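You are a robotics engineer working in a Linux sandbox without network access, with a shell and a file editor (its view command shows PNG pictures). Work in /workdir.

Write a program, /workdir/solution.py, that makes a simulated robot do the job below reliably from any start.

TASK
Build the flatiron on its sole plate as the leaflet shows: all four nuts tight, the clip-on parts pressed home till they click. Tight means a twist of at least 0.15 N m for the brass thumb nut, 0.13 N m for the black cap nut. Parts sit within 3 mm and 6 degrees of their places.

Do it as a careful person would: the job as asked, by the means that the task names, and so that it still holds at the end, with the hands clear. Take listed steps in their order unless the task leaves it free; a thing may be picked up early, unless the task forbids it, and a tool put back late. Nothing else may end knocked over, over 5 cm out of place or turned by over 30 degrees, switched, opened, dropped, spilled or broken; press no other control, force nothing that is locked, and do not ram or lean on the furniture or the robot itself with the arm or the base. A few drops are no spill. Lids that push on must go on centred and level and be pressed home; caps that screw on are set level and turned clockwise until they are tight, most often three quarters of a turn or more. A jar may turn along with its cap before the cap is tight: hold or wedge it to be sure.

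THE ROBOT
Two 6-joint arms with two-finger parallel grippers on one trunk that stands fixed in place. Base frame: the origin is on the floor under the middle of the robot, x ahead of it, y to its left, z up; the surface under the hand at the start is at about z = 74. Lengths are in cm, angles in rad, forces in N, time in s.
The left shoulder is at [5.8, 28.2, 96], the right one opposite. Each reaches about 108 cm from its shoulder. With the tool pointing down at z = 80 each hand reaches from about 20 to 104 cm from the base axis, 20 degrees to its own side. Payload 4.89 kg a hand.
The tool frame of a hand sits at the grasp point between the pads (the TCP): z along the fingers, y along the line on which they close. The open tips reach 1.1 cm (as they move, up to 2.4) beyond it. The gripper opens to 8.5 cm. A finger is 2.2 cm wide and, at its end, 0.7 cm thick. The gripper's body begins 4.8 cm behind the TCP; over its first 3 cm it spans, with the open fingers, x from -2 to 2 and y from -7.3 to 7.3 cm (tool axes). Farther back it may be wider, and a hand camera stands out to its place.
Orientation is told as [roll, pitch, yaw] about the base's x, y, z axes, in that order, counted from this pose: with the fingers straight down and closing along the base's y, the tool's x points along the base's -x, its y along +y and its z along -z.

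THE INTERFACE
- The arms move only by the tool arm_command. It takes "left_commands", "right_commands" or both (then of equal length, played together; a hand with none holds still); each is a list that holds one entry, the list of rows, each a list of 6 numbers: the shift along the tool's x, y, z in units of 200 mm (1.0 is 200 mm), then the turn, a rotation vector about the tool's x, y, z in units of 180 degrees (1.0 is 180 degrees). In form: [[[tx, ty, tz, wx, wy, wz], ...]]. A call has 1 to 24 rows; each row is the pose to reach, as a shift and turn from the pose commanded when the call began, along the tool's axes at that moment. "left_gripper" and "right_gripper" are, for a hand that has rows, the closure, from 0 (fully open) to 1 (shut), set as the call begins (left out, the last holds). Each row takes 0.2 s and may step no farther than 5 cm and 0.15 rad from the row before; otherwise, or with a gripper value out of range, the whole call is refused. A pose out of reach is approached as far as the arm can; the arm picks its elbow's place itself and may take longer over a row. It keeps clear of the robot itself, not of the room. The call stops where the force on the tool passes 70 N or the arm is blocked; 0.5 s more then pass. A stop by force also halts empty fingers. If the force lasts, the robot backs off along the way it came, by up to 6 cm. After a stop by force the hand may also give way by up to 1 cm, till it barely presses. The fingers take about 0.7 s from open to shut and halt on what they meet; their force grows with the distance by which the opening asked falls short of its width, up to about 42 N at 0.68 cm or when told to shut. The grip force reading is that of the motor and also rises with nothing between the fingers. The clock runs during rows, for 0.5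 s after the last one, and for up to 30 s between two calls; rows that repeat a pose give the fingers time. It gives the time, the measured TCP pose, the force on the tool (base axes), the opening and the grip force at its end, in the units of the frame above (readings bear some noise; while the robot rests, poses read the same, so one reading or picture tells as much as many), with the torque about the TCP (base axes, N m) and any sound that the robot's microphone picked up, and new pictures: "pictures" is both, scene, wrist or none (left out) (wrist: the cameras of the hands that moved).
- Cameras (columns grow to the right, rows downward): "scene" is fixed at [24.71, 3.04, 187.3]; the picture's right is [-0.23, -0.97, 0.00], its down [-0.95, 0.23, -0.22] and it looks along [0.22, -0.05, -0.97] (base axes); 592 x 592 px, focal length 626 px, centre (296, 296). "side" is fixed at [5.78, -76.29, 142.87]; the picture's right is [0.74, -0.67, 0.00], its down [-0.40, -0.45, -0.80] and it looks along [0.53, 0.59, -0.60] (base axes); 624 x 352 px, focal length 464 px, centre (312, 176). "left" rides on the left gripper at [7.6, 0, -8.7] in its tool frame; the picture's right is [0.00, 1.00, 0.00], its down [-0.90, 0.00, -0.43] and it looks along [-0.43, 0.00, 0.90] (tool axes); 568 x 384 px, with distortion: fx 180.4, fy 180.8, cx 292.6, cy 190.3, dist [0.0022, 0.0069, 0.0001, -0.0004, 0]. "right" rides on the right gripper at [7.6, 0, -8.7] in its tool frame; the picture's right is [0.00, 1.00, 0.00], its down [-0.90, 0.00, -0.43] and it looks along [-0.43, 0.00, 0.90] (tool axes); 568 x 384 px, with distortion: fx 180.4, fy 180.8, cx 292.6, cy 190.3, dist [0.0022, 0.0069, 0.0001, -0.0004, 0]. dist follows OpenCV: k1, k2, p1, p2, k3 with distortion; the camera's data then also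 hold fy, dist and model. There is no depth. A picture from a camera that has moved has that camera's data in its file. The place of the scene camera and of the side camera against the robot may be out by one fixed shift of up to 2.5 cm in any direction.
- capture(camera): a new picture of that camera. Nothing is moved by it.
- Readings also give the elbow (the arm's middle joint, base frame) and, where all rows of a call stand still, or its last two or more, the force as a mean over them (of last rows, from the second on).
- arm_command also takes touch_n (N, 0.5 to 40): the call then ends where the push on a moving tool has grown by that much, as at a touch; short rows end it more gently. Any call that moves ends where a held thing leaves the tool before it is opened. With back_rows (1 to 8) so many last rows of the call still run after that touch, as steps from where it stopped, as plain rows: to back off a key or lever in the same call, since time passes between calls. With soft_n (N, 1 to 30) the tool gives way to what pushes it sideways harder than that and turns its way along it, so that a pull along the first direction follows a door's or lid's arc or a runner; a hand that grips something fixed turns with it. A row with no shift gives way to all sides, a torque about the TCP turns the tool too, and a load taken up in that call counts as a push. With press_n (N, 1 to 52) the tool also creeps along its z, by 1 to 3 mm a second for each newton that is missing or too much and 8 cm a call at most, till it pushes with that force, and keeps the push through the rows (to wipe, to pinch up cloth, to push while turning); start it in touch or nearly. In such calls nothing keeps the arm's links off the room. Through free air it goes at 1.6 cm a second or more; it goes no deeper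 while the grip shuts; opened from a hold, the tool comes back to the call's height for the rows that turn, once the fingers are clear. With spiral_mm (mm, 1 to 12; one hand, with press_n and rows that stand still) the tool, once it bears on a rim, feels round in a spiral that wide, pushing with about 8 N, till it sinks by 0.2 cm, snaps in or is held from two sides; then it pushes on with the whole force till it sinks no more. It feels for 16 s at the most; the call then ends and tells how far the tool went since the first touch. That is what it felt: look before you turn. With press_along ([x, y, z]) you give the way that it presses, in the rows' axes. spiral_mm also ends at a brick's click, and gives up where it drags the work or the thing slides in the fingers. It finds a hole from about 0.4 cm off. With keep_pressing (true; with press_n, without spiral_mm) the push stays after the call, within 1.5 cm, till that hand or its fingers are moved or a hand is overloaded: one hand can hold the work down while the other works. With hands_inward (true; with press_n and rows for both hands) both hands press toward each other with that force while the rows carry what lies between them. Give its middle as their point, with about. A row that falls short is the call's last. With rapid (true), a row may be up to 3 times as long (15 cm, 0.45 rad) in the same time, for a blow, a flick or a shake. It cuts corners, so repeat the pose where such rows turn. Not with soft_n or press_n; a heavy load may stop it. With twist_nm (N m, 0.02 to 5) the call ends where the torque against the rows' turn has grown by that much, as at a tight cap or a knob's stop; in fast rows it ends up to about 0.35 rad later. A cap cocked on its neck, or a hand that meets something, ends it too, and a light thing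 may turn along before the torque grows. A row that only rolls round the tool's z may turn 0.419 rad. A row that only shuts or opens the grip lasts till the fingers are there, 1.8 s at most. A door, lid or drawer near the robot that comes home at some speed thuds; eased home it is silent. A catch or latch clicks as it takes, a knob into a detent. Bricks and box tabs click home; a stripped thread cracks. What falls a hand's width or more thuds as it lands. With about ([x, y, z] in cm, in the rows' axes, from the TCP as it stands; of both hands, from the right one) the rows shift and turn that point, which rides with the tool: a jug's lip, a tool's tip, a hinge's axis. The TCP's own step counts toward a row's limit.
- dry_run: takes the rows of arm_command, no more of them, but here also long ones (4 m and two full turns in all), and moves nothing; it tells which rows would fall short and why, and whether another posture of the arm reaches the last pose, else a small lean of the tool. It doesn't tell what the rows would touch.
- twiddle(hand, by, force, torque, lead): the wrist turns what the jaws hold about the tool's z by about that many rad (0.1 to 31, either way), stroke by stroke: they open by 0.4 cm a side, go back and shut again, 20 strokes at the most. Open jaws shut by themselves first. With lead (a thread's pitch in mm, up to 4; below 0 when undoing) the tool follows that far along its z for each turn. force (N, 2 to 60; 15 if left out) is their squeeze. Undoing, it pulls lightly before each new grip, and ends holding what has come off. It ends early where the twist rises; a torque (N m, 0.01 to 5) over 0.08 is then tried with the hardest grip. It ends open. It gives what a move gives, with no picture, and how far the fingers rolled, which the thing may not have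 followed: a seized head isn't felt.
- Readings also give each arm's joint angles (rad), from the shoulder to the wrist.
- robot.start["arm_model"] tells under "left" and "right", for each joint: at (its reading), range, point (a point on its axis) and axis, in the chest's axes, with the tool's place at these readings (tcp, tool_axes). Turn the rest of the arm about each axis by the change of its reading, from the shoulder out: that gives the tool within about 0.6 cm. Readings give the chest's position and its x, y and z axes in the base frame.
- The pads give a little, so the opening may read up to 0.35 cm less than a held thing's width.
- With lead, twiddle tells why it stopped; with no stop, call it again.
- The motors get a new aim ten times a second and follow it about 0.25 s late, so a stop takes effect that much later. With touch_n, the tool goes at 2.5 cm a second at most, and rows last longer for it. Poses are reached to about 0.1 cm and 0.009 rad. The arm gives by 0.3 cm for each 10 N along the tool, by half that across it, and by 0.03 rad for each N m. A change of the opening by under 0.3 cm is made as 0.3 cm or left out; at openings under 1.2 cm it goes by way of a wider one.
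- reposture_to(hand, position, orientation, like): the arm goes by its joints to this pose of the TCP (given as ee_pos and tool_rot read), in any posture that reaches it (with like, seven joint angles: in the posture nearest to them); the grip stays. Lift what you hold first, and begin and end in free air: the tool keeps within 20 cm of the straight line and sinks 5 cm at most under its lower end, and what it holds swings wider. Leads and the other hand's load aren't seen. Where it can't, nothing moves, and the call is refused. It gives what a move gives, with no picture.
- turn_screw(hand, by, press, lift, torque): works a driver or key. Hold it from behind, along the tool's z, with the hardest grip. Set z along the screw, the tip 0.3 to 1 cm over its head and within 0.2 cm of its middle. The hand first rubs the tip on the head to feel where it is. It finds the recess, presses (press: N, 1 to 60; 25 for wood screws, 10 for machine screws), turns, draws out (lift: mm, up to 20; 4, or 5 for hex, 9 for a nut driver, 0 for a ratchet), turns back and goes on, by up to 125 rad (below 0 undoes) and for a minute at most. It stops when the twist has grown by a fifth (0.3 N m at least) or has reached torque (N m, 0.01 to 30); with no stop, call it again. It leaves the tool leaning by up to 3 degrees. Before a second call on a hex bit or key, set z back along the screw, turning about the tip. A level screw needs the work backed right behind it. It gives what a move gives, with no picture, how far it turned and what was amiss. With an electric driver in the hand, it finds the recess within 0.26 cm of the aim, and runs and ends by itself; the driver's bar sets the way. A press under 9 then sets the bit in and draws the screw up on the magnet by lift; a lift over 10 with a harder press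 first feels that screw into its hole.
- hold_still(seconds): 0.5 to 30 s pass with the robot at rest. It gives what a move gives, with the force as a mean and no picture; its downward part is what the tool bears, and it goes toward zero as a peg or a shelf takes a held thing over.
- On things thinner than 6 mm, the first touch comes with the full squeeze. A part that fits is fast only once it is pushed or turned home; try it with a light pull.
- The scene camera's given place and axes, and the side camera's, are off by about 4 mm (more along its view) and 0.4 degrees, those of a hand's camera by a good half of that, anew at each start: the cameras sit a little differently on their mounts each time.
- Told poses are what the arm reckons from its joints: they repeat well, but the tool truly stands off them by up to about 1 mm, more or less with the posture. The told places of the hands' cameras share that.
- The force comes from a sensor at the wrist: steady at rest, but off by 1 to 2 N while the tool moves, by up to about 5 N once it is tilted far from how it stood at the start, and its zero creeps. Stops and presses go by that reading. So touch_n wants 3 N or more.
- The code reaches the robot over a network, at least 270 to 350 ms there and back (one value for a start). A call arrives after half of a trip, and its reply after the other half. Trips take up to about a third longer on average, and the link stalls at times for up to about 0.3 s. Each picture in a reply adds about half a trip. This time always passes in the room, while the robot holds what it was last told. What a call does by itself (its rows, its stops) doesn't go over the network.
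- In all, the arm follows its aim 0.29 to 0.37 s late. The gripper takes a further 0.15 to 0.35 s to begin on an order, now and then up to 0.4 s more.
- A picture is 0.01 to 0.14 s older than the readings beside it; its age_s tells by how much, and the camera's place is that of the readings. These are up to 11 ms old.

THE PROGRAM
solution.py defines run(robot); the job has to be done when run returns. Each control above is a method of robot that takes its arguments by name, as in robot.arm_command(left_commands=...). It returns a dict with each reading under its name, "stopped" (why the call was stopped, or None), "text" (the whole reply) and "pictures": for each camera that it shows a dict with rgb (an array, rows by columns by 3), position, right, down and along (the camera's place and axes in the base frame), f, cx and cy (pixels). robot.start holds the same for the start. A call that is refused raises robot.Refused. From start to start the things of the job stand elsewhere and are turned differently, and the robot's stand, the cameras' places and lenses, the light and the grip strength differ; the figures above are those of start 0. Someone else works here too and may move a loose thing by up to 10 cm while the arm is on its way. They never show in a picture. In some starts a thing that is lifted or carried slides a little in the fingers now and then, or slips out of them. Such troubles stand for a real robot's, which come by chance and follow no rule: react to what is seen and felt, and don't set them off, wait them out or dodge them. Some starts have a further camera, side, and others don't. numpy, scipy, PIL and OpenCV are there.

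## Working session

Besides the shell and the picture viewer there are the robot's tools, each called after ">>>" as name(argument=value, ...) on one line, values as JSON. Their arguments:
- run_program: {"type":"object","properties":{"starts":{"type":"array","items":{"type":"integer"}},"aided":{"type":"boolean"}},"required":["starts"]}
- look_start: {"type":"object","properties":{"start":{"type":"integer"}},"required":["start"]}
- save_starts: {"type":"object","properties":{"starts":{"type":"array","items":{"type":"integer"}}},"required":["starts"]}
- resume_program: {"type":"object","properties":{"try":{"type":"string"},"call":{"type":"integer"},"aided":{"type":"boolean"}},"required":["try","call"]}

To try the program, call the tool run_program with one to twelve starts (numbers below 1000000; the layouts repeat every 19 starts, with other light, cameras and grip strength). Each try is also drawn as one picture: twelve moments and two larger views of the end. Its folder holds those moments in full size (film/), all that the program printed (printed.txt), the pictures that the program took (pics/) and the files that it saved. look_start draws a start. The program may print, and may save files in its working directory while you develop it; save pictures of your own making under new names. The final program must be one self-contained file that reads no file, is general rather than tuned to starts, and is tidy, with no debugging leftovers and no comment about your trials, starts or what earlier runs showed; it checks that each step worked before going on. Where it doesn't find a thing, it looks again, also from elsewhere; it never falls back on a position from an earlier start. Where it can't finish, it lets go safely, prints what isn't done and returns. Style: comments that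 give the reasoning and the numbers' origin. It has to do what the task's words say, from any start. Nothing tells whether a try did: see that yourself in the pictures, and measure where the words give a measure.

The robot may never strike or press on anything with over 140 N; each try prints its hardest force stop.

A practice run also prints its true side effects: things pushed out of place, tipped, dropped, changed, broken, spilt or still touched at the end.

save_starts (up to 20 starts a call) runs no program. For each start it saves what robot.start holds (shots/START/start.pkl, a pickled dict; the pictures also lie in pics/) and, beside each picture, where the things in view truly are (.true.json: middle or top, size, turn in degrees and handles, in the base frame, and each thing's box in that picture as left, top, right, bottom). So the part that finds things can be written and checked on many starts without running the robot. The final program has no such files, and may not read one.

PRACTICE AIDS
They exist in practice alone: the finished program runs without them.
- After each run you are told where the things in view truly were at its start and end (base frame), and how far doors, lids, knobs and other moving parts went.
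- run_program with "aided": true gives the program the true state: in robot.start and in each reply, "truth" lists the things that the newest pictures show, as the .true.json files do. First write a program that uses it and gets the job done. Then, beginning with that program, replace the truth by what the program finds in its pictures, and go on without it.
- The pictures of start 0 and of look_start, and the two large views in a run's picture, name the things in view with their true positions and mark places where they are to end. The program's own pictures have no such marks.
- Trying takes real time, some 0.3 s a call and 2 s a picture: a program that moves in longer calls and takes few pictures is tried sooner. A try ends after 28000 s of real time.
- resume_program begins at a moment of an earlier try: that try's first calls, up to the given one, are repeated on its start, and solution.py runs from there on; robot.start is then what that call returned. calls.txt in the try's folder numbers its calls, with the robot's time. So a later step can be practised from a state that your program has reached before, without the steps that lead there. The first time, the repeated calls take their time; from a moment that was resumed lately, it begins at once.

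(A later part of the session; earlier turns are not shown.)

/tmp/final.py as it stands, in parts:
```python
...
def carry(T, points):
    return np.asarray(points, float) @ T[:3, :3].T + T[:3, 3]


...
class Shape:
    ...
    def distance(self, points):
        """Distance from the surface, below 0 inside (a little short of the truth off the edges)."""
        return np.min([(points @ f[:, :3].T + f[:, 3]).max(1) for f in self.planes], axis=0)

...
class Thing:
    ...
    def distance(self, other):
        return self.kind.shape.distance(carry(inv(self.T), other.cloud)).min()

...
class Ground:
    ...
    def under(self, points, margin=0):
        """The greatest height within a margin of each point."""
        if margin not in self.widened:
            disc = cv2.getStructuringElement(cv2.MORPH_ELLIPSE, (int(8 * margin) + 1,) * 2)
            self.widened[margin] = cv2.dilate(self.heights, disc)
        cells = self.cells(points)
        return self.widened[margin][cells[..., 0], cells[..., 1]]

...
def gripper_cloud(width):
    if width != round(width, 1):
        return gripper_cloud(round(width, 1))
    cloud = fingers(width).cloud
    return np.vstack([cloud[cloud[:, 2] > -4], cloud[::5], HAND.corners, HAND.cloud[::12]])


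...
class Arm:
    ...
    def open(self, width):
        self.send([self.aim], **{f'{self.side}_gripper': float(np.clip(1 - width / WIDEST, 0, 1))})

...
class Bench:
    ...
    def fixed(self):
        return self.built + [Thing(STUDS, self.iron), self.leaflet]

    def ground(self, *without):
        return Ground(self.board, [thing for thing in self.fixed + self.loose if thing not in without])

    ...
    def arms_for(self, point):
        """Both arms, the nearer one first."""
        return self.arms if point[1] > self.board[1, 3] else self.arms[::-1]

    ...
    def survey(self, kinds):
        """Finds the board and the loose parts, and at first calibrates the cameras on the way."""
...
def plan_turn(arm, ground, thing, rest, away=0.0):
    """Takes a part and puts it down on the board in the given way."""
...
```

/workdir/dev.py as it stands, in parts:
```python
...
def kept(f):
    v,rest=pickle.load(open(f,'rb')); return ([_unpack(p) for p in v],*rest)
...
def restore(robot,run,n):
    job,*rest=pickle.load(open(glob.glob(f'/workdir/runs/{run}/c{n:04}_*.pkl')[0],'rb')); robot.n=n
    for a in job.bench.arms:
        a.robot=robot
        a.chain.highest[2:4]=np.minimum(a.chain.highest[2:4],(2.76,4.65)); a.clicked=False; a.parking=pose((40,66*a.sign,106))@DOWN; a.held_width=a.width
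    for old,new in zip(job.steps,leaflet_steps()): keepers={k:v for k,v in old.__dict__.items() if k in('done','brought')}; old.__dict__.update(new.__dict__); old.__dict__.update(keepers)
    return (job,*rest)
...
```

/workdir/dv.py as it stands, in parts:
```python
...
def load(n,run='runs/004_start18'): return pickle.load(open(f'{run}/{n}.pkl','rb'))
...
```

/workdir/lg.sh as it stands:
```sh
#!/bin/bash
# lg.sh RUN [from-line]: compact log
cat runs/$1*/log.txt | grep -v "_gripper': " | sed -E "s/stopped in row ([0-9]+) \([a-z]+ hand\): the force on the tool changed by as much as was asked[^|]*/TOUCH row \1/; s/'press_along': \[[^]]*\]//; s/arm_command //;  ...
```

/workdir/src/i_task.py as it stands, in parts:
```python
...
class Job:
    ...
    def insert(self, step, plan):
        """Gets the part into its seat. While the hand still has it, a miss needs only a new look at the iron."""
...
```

```bash
cd /workdir; cat show.py; RAW=1 N=380 python show.py 020_start117 k0205 k0209 k0080; ls runs/020_start117/pics | tr '\n' ' ' | cut -c1-1500
```

```text
"""show.py run pattern... : overlays of kept views"""
from dev import *
run=glob.glob(f'runs/{sys.argv[1]}*')[0]; n=int(os.environ.get('N',260)); ims=[]
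fs=sorted({f for p in sys.argv[2:] for f in glob.glob(f'{run}/k*{p}*.pkl')})
for f in fs:
    views,t,T0=kept(f)[:3]
    for v in views[:int(os.environ.get('V',3))]:
        im=overlay(t.kind,t.T,v,n,half=float(os.environ.get('H',0)) or None,dots=not os.environ.get('RAW')); cv2.putText(im,os.path.basename(f)[1:-4][:24]+' %.2f'%t.score,(2,12),0,.4,(0,255,0),1); ims.append(im)
sheet(ims,min(len(ims),1560//n))
000_left.json 000_left.png 000_right.json 000_right.png 000_scene.json 000_scene.png 000_side.json 000_side.png 010_left.json 010_left.png 012_right.json 012_right.png 015_left.json 015_left.png 017_right.json 017_right.png 021_left.json 021_left.png 024_left.json 024_left.png 026_left.json 026_left.png 030_right.json 030_right.png 033_right.json 033_right.png 035_right.json 035_right.png 038_right.json 038_right.png 041_right.json 041_right.png 043_right.json 043_right.png 046_right.json 046_right.png 048_right.json 048_right.png 051_right.json 051_right.png 054_right.json 054_right.png 057_right.json 057_right.png 060_right.json 060_right.png 065_left.json 065_left.png 068_left.json 068_left.png 070_left.json 070_left.png 073_left.json 073_left.png 075_left.json 075_left.png 079_left.json 079_left.png 081_left.json 081_left.png 084_left.json 084_left.png 088_left.json 088_left.png 090_left.json 090_left.png 092_left.json 092_left.png 096_left.json 096_left.png 101_left.json 101_left.png 103_left.json 103_left.png 108_left.json 108_left.png 111_right.json 111_right.png 113_left.json 113_left.png 115_right.json 115_right.png 118_left.json 118_left.png 120_left.json 120_left.png 125_left.json 125_left.png 127_right.json 127_right.png 130_left.json 130_left.png 132_right.json 132_right.png 134_left.json 134_left.png 137_left.json 137_left.png 142_left.json 142_left.png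 145_right.json 145_right.png 147_left.json 147_left.png 149_right.json 149_right.png 160_left.json 160_left.pnTraceback (most recent call last):
  File "/workdir/show.py", line 9, in <module>
    sheet(ims,min(len(ims),1560//n))
    ~~~~~^^^^^^^^^^^^^^^^^^^^^^^^^^^
  File "/workdir/dev.py", line 45, in sheet
    ims=list(ims)+[ims[0]*0]*(-len(ims)%cols); cv2.imwrite(out,np.vstack([np.hstack(ims[i:i+cols]) for i in range(0,len(ims),cols)]))
                   ~~~^^^
IndexError: list index out of range
```

```bash
cd /workdir; for r in 020_start118 020_start117; do W=150 ./lg.sh $r | grep "held \|hover" | grep -v "{" | awk '{printf "%s %s %s %s %s %s %s %s %s %s %s %s %s %s %s %s\n",$1,$2,$3,$4,$6,$7,$8,$9,$10,$11,$12,$13,$14,$15,$16,$17}' | cut -c1-110; done
```

```text
[78 177s] hover heating 0.864 [ 0.015 -0.024 -0. ]      
[82 186s] held heating 0.429 0.575 shift [-0.055 0.003 0.082] turn [-0.001 0.011 0. ] 
[88 198s] held heating 0.525 0.589 shift [ 0.002 -0.001 -0.007] turn [-0. -0.004 -0.002] 
[94 215s] held heating 0.514 0.619 shift [ 0.106 -0.009 0.061] turn [ 0.001 -0.019 0.002]
[110 244s] hover insulating 1.023 [ 0.006 0.017 -0. ]      
[114 252s] held insulating 0.378 0.903 shift [-0.013 0.005 0.055] turn [-0. -0.006 0.01 ] 
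[120 264s] held insulating 0.382 0.598 shift [-0.031 0.019 0.06 ] turn [ 0.001 -0.042 -0.011]
[137 299s] hover pressure 0.735 [-0.033 -0.035 -0. ]       
[141 307s] held pressure 0.502 0.601 shift [-0.043 -0.006 0.058] turn [-0.014 0.002 0. ] 
[148 323s] held pressure 0.503 0.550 shift [0.093 0.012 0.195] turn [ 0.015 -0.009 -0.001] 
[168 361s] hover brass 0.957 [-0.01 0.017 -0. ]       
[172 370s] held brass 0.669 0.993 shift [-0.019 0.001 -0.042] turn [ 0.001 -0.003 0. ]
[186 398s] held brass 0.759 0.763 shift [-0.004 -0.005 0.014] turn [-0. -0.006 -0. ] 
[200 428s] held brass 0.686 0.735 shift [ 0. -0.005 -0.008] turn [ 0. -0.01 0.
[256 559s] hover brass 0.963 [ 0.004 -0.021 -0. ]      
[260 568s] held brass 1.116 1.133 shift [-0.022 0.001 0.044] turn [ 0. -0.004 0. ]
[274 596s] held brass 0.814 0.827 shift [-0.003 -0.003 0.023] turn [0.001 0. 0. ] 
[288 627s] held brass 0.797 0.841 shift [-0.004 -0.004 -0.011] turn [-0. -0.005 -0. ] 
[342 755s] hover brass 0.943 [-0.054 -0.004 -0. ]       
[346 764s] held brass 1.017 1.139 shift [-0.007 0.001 0.058] turn [ 0. -0.007 0. ]
[360 792s] held brass 0.849 0.856 shift [-0.001 -0.005 0.009] turn [-0. 0.001 -0. ] 
[374 822s] held brass 0.872 0.873 shift [-0.01 0.003 0.021] turn [0.001 0.001 0. ] 
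[430 953s] hover brass 0.968 [ 0.002 0.029 -0. ]      
[434 962s] held brass 1.122 1.132 shift [-0.021 0.001 0.036] turn [ 0.001 -0.002 0. ]
[448 990s] held brass 0.835 0.835 shift [-0.003 -0. 0.006] turn [0. 0.001 0. ] 
[462 1020s] held brass 0.020 0.890 shift [-0.013 -0.002 -0.158] turn [ 0.001 -0.008 0. ]
[518 1150s] hover brass 0.980 [-0.023 -0.015 -0. ]       
[560 1252s] hover brass 0.983 [-0.008 0.007 -0. ]       
[564 1260s] held brass 1.109 1.125 shift [-0.018 0. 0.02 ] turn [ 0. -0.002 0.
[578 1289s] held brass 0.776 0.776 shift [ 0.001 -0.002 0.002] turn [ 0. -0.006 0.
[592 1318s] held brass 0.570 0.771 shift [ 0.009 -0.003 -0.072] turn [ 0.001 -0.005 0.
[76 164s] hover heating 0.864 [ 0.017 -0.021 -0. ]      
[80 172s] held heating 0.564 0.619 shift [-0.028 0.012 0.053] turn [ 0.007 -0.008 0.001] 
[94 200s] held heating 0.751 0.785 shift [-0.005 -0.002 -0.023] turn [0.001 0.005 0. ] 
[108 230s] held heating 0.755 0.758 shift [ 0. -0.002 0. ] turn [0. 0.002 0.001]
[164 356s] hover heating 0.731 [ 0.039 -0.02 -0. ]      
[205 451s] hover heating 0.724 [ 0.006 -0.005 -0. ]      
[209 460s] held heating 0.750 0.825 shift [-0.029 0.005 0.053] turn [-0.004 -0.001 -0.004]  
[220 482s] TROUBLE the arm was stopped: stopped in row 3 (left hand): the held thing
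```

```bash
cd /workdir; cat > t31.py <<'E'
from dev import *
class R: n=0
j,=restore(R(),'020_start132',320); b=j.bench
th=[t for t in b.loose if t.kind is TERMINAL][0]
v,found,T0=kept('runs/020_start132/k0326_inspect_terminal_block.pkl'); th.T=found.T
arm=b.arms_for(th.centre)[0]; g=b.ground(th)
p=plan_turn(arm,g,th,UPRIGHT); s=p.pick; print(arm.side,s.tool,s.opening,s.cost,s.grasp.width)
c=carry(s.tool,gripper_cloud(s.opening)); d=c[:,2]-g.under(c); i=np.argsort(d)[:6]; print(c[i],d[i],carry(inv(s.tool),c[i]))
for t in b.loose+b.fixed[:-1]:
    dd=t.kind.shape.distance(carry(inv(t.T),c)); print(t.kind.name,t.centre,dd.min(),carry(inv(s.tool),c[dd.argmin()]))
dd=FITTINGS.distance(carry(inv(b.board),c)); print('fit',dd.min(),c[dd.argmin()],carry(inv(b.board),c[dd.argmin()]),carry(inv(s.tool),c[dd.argmin()]))
v,seen,_=kept('runs/020_start132/k0330_hover_terminal_block.pkl')
cv2.imwrite('v/a.png',np.vstack([cv2.resize((255*(x.rgb[...,::-1]/255)**.7).astype(np.uint8),None,fx=1.5,fy=1.5) for x in (v[0],kept('runs/020_start132/k0326_inspect_terminal_block.pkl')[0][1])]))
E
python t31.py
```

```text
right [[ -0.44    0.664  -0.604  53.719]
 [  0.391   0.747   0.537 -12.973]
 [  0.808  -0.     -0.589  77.388]
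 [  0.      0.      0.      1.   ]] 4.5 1.2751551487829045 3.4
[[ 54.847 -10.029  75.215]
 [ 54.731 -10.16   75.215]
 [ 54.498 -10.421  75.215]
 [ 54.382 -10.552  75.215]
 [ 51.392 -13.915  75.215]
 [ 51.276 -14.046  75.215]] [0.323 0.323 0.323 0.323 0.323 0.323] [[-1.1    2.95   2.179]
 [-1.1    2.775  2.179]
 [-1.1    2.425  2.179]
 [-1.1    2.25   2.179]
 [-1.1   -2.25   2.179]
 [-1.1   -2.425  2.179]]
deck [ 58.653 -37.34   76.176] 4.293556492345805 [ -6.1  -2.4 -13.4]
handle [ 49.372 -36.657  78.461] 5.457363718793864 [-1.608 -5.98  -8.71 ]
cover [ 76.134 -42.134  76.67 ] 8.686573760919913 [ -7.727  -1.486 -27.094]
terminal block [ 52.669 -12.04   75.443] 0.559999999999993 [-0.917 -2.25   1.379]
fuse [50.368 -5.394 76.105] 4.071167292506763 [1.1   2.95  2.179]
thermostat [ 43.454 -23.275  75.163] 6.385174520139684 [ 1.023 -5.563 -2.604]
cap nut [ 41.116 -15.637  74.801] 8.027753835141711 [ 1.1   -3.6    1.429]
cap nut [54.17  -2.194 75.683] 6.034454790023001 [1.1   3.6   1.429]
dial [ 77.615 -26.792  75.516] 8.035351739591956 [ -5.685   1.189 -19.361]
heel rest [ 69.917 -23.404  75.607] 3.05312796494964 [ -6.1     0.424 -11.663]
cord guard [ 44.761 -28.376  75.561] 7.641238985630857 [-1.315 -5.8   -6.082]
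lamp [51.784  5.82  75.593] 14.47150120688017 [1.1   2.95  2.179]
sole plate [62.288 -8.853 75.589] 1.2669518574038392 [-1.9    3.094 -1.721]
heating element [62.445 -7.724 75.754] 1.2211247482179517 [-1.9    5.062 -2.246]
insulating plate [62.322 -7.644 76.168] 0.8763918854099785 [-1.9    5.387 -2.363]
pressure plate [62.332 -7.644 76.967] 0.4194789773189115 [-1.9    5.562 -2.604]
brass nut [ 62.322 -11.939  77.552] 0.4804017916430552 [-1.9    5.411 -4.633]
brass nut [62.286 -3.153 77.549] 6.449659470390189 [ 1.9    5.55  -2.421]
studs [62.287 -7.553 78.199] 0.4110708943546566 [-1.315  5.82  -6.372]
fit 1.535794961997881 [ 57.407 -12.956  77.038] [-3.433 -4.551  2.148] [-1.9    2.463 -2.012]
```

View /workdir/v/a.png

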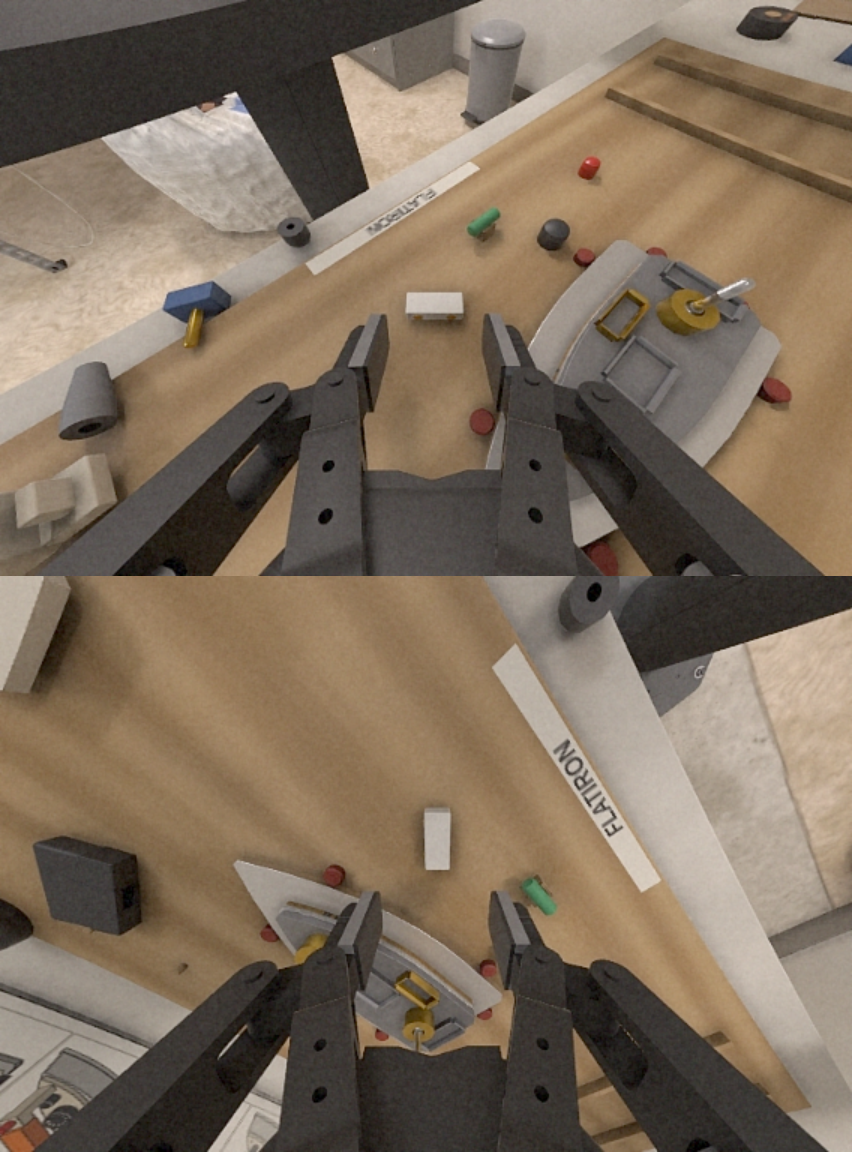

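```bash
cd /workdir
cat t18.py | head -40; cat data.py; python - <<'E'
import pickle,sys
sys.path.insert(0,'/workdir')
from dev import *
for f in ('gt.pkl','sv.pkl','sv2.pkl','cl.pkl','cl2.pkl'):
    try:
        d=pickle.load(open(f,'rb')); k=list(d)[0]; print(f,type(d),len(d),list(d)[:22],str(d[k])[:300].replace('\n',' '))
    except Exception as e: print(f,e)
E
```

```text
from t15 import *
class R: start=pickle.load(open('shots/0/start.pkl','rb'))
arms=Arm(R,'left'),Arm(R,'right')
if __name__=='__main__':
 for f in sorted(glob.glob('runs/013_*/k*survey.pkl')):
    c=f.replace('survey','things')
    if not os.path.exists(c):
        views,B,I,L,truth=kept(f); B=fit(BOARD,B,views,LEVEL,(6,4,2)); I=fit(SOLE,B@SOLE_ON_BOARD,views,LEVEL,(4,3,2))
        known=[(SOLE.shape,I),(STUDS.shape,I),(LEAFLET.shape,L)]
        pickle.dump((B,I,L,find_all(ALL,views,B[:2,3]+(1,2),(24,50),Ground(B),known)),open(c,'wb'))
    B,I,L,th=pickle.load(open(c,'rb')); print(f)
    left=list(th)
    for k in ALL:
        t=next(x for x in left if x.kind is k); left.remove(t)
        g=Ground(B,left+[Thing(SOLE,I),Thing(STUDS,I),Thing(LEAFLET,L)]); arm=arms[0] if t.centre[1]>B[1,3] else arms[1]
        t0=time.time(); p=plan_fit(arm,g,t,shifted(I,(0,0,1.4))); how='fit'
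        if not p and k is not HANDLE: p=plan_turn(arm,g,t,UPRIGHT); how='turn'
        if not p: p=plan_clear(arm,g,t); how='aside'
        if not p: print('  NO PLAN',k.name,t.centre,round(np.degrees(np.arccos(t.T[2,2]))),round(time.time()-t0,1))
        elif how!='fit' or p.pick.cost>1:
            tl=lambda T: round(np.degrees(np.arcsin(T[2,0])))
            G=p.pick.grasp; m=carry(inv(G.T),G.grip.middle)
            print('  ',k.name,how,'cost %.1f %.1f'%(p.pick.cost,p.place.cost),'camup',tl(p.pick.tool),tl(p.place.tool),'short',round(np.degrees(np.arccos(min(1,p.place.T[2,2])))),'drop %.2f'%(carry(p.place.T,k.shape.corners)[:,2].min()-BOARD_TOP),'off %.2f depth %.2f'%(m[0],tip(G.width)-m[2]),round(time.time()-t0,1),'s')
import os; os.environ['OMP_NUM_THREADS']=os.environ['OPENBLAS_NUM_THREADS']='1'
from dev import *
cv2.setNumThreads(1)
np.set_printoptions(precision=3,suppress=True,linewidth=170)
def RUN(k): return f'/workdir/runs/007_start{k}' if k<12 else f'/workdir/runs/008_start{k}'
def survey_data(k): return pickle.load(open(RUN(k)+'/survey.pkl','rb'))
def close_data(k): return pickle.load(open(RUN(k)+'/close.pkl','rb'))
def told(p): return pose(p['position'],Rotation.from_matrix(np.c_[p['right'],p['down'],p['along']]).as_matrix())
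def fuse_of(truth): return np.array([t['centre'] for t in truth if t['name']=='thermal fuse'][0])
MOUNT0=pose((7.577,0,-8.687),Rotation.from_matrix(np.array([[0,1,0],[-.9028,0,-.43],[-.43,0,.9028]]).T).as_matrix())
GR=Shape([box((-1.2,1.2),(s*4.2,s*7.5)[::s],(-7,1.15)) for s in (1,-1)]+[box((-2.2,2.2),(-7.5,7.5),(-12,-3.5))])
KN={'heating element':HEATER,'insulating plate':INSULATOR,'pressure plate':PRESSURE_PLATE,'steel cover':COVER,'handle deck':DECK,'brass thumb nut':BRASS_NUT,'thermal fuse':FUSE,'terminal block':TERMINAL,'thermostat':THERMOSTAT,'black cap nut':CAP_NUT,'heat dial':DIAL,'iron handle':HANDLE,'heel rest':HEEL_REST,'cord guard':CORD_GUARD,'lamp':LAMP}
def hview(r,h):
    p=r['pictures'][h]; tool=pose(r[h+'_ee_pos'],Rotation.from_euler('xyz',r[h+'_tool_rot']).as_matrix()@np.diag([-1.,1,-1]))
    return View(p,told(p),[(GR,tool)])
gt.pkl list indices must be integers or slices, not dict
sv.pkl list indices must be integers or slices, not tuple
sv2.pkl list indices must be integers or slices, not tuple
cl.pkl list indices must be integers or slices, not tuple
cl2.pkl list indices must be integers or slices, not tuple
```

```bash
cd /workdir; python - <<'E'
from dev import *
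for f in ('gt.pkl','cl.pkl','cl2.pkl'):
    d=pickle.load(open(f,'rb')); print(f,len(d),str(d[0])[:420].replace('\n',' '))
for k in range(19):
    t=json.load(open(glob.glob(f'shots/{k}/**/*scene.true.json',recursive=True)[0])); t=t if isinstance(t,list) else t.get('things',t)
    c=np.array([x['centre'] if 'centre' in x else x['middle'] for x in t]); f=[x for x in t if x['name']=='thermal fuse'][0]; f=f.get('centre',f.get('middle'))
    print(k,'board',np.round(np.array(f[:2])+(10.5,-2.95),1),c.min(0)[:2],c.max(0)[:2],len(t))
print(t[0])
for r in glob.glob('runs/020*'): print(kept(sorted(glob.glob(r+'/k*survey.pkl'))[0])[3][:2,3]-kept(sorted(glob.glob(r+'/k*survey.pkl'))[0])[1][:2,3])
E
```

```text
gt.pkl 289 {'k': 0, 'i': 0, 'name': 'pressure plate', 'T': array([[-0.969, -0.248,  0.001, 65.727],        [ 0.245, -0.955,  0.166, 34.961],        [-0.041,  0.161,  0.986, 75.122],        [ 0.   ,  0.   ,  0.   ,  1.   ]]), 't': {'name': 'pressure plate', 'centre': [65.7, 34.9, 76.0], 'size': [15.2, 6.0, 1.2], 'yaw': 166.0, 'tilt': 11, 'foot_top_z': [74.5, 77.5]}, 'score': np.float64(0.5345308498649195), 'h': 'left'}
cl.pkl 304 (0, 'pressure plate', array([[-0.968, -0.25 , -0.002, 65.73 ],        [ 0.246, -0.955,  0.165, 34.963],        [-0.043,  0.159,  0.986, 75.115],        [ 0.   ,  0.   ,  0.   ,  1.   ]]), {'name': 'pressure plate', 'centre': [65.7, 34.9, 76.0], 'size': [15.2, 6.0, 1.2], 'yaw': 166.0, 'tilt': 11, 'foot_top_z': [74.5, 77.5]}, np.float64(0.6704065979101423), [np.float64(0.7051614491392969), np.float64(0.6911467230840895
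cl2.pkl 304 (0, 0, 'pressure plate', array([[-0.968, -0.25 , -0.002, 65.73 ],        [ 0.246, -0.955,  0.165, 34.963],        [-0.043,  0.159,  0.986, 75.115],        [ 0.   ,  0.   ,  0.   ,  1.   ]]), array([[-0.969,  0.243, -0.049, 65.671],        [ 0.248,  0.939, -0.237, 35.161],        [-0.011, -0.242, -0.97 , 76.151],        [ 0.   ,  0.   ,  0.   ,  1.   ]]), 10, 11, np.float64(0.67), np.float64(0.49), array([1.28, 1.88, 
0 board [56.  -3.4] [ 39.2 -38.5] [73.5 34.9] 16
1 board [56.  -3.4] [ 38.4 -34.4] [71.5 26.3] 16
2 board [ 51.  -13.4] [ 31.9 -42.9] [63.4 16.9] 16
3 board [ 71.  -13.4] [ 54.1 -47.8] [88.4 21.5] 16
4 board [ 66.  -13.4] [ 49.4 -46.9] [82.3 16.3] 16
5 board [61.  -3.4] [ 43.2 -39.4] [76.8 37.5] 16
6 board [66.  -3.4] [ 48.6 -39.7] [80.3 33.3] 16
7 board [66.  -8.4] [ 47.9 -43.2] [82.4 21.3] 16
8 board [61.  -8.4] [ 41.8 -37.9] [77.4 30.4] 16
9 board [61.   6.6] [ 46.3 -26.6] [79.2 38.1] 16
10 board [66.  -8.4] [ 51.7 -44.1] [85.8 26.3] 16
11 board [51.   1.5] [ 32.7 -31.6] [69.1 31.3] 16
12 board [51.   1.5] [ 31.  -27.6] [68.9 42.6] 16
13 board [61.  -3.4] [ 45.5 -32.9] [78.9 32.4] 16
14 board [66.  -8.4] [ 47.9 -39.7] [79.7 31.4] 16
15 board [ 61.  -13.4] [ 41.2 -44.7] [78.8 16.3] 16
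16 board [61.  -8.4] [ 44.8 -43.2] [79.5 22. ] 16
17 board [66.  -3.4] [ 54.5 -38.6] [84.9 36.8] 16
18 board [61.  -8.4] [ 41.2 -42.2] [77.8 21.3] 16
{'name': 'heating element', 'centre': [50.0, 21.3, 76.0], 'size': [15.2, 6.0, 0.4], 'yaw': -90.0, 'tilt': 0, 'foot_top_z': [75.8, 76.2], 'box': [120, 295, 189, 334]}
[23.965  1.632]
[22.059  0.119]
[22.156  7.786]
[21.892  7.992]
```

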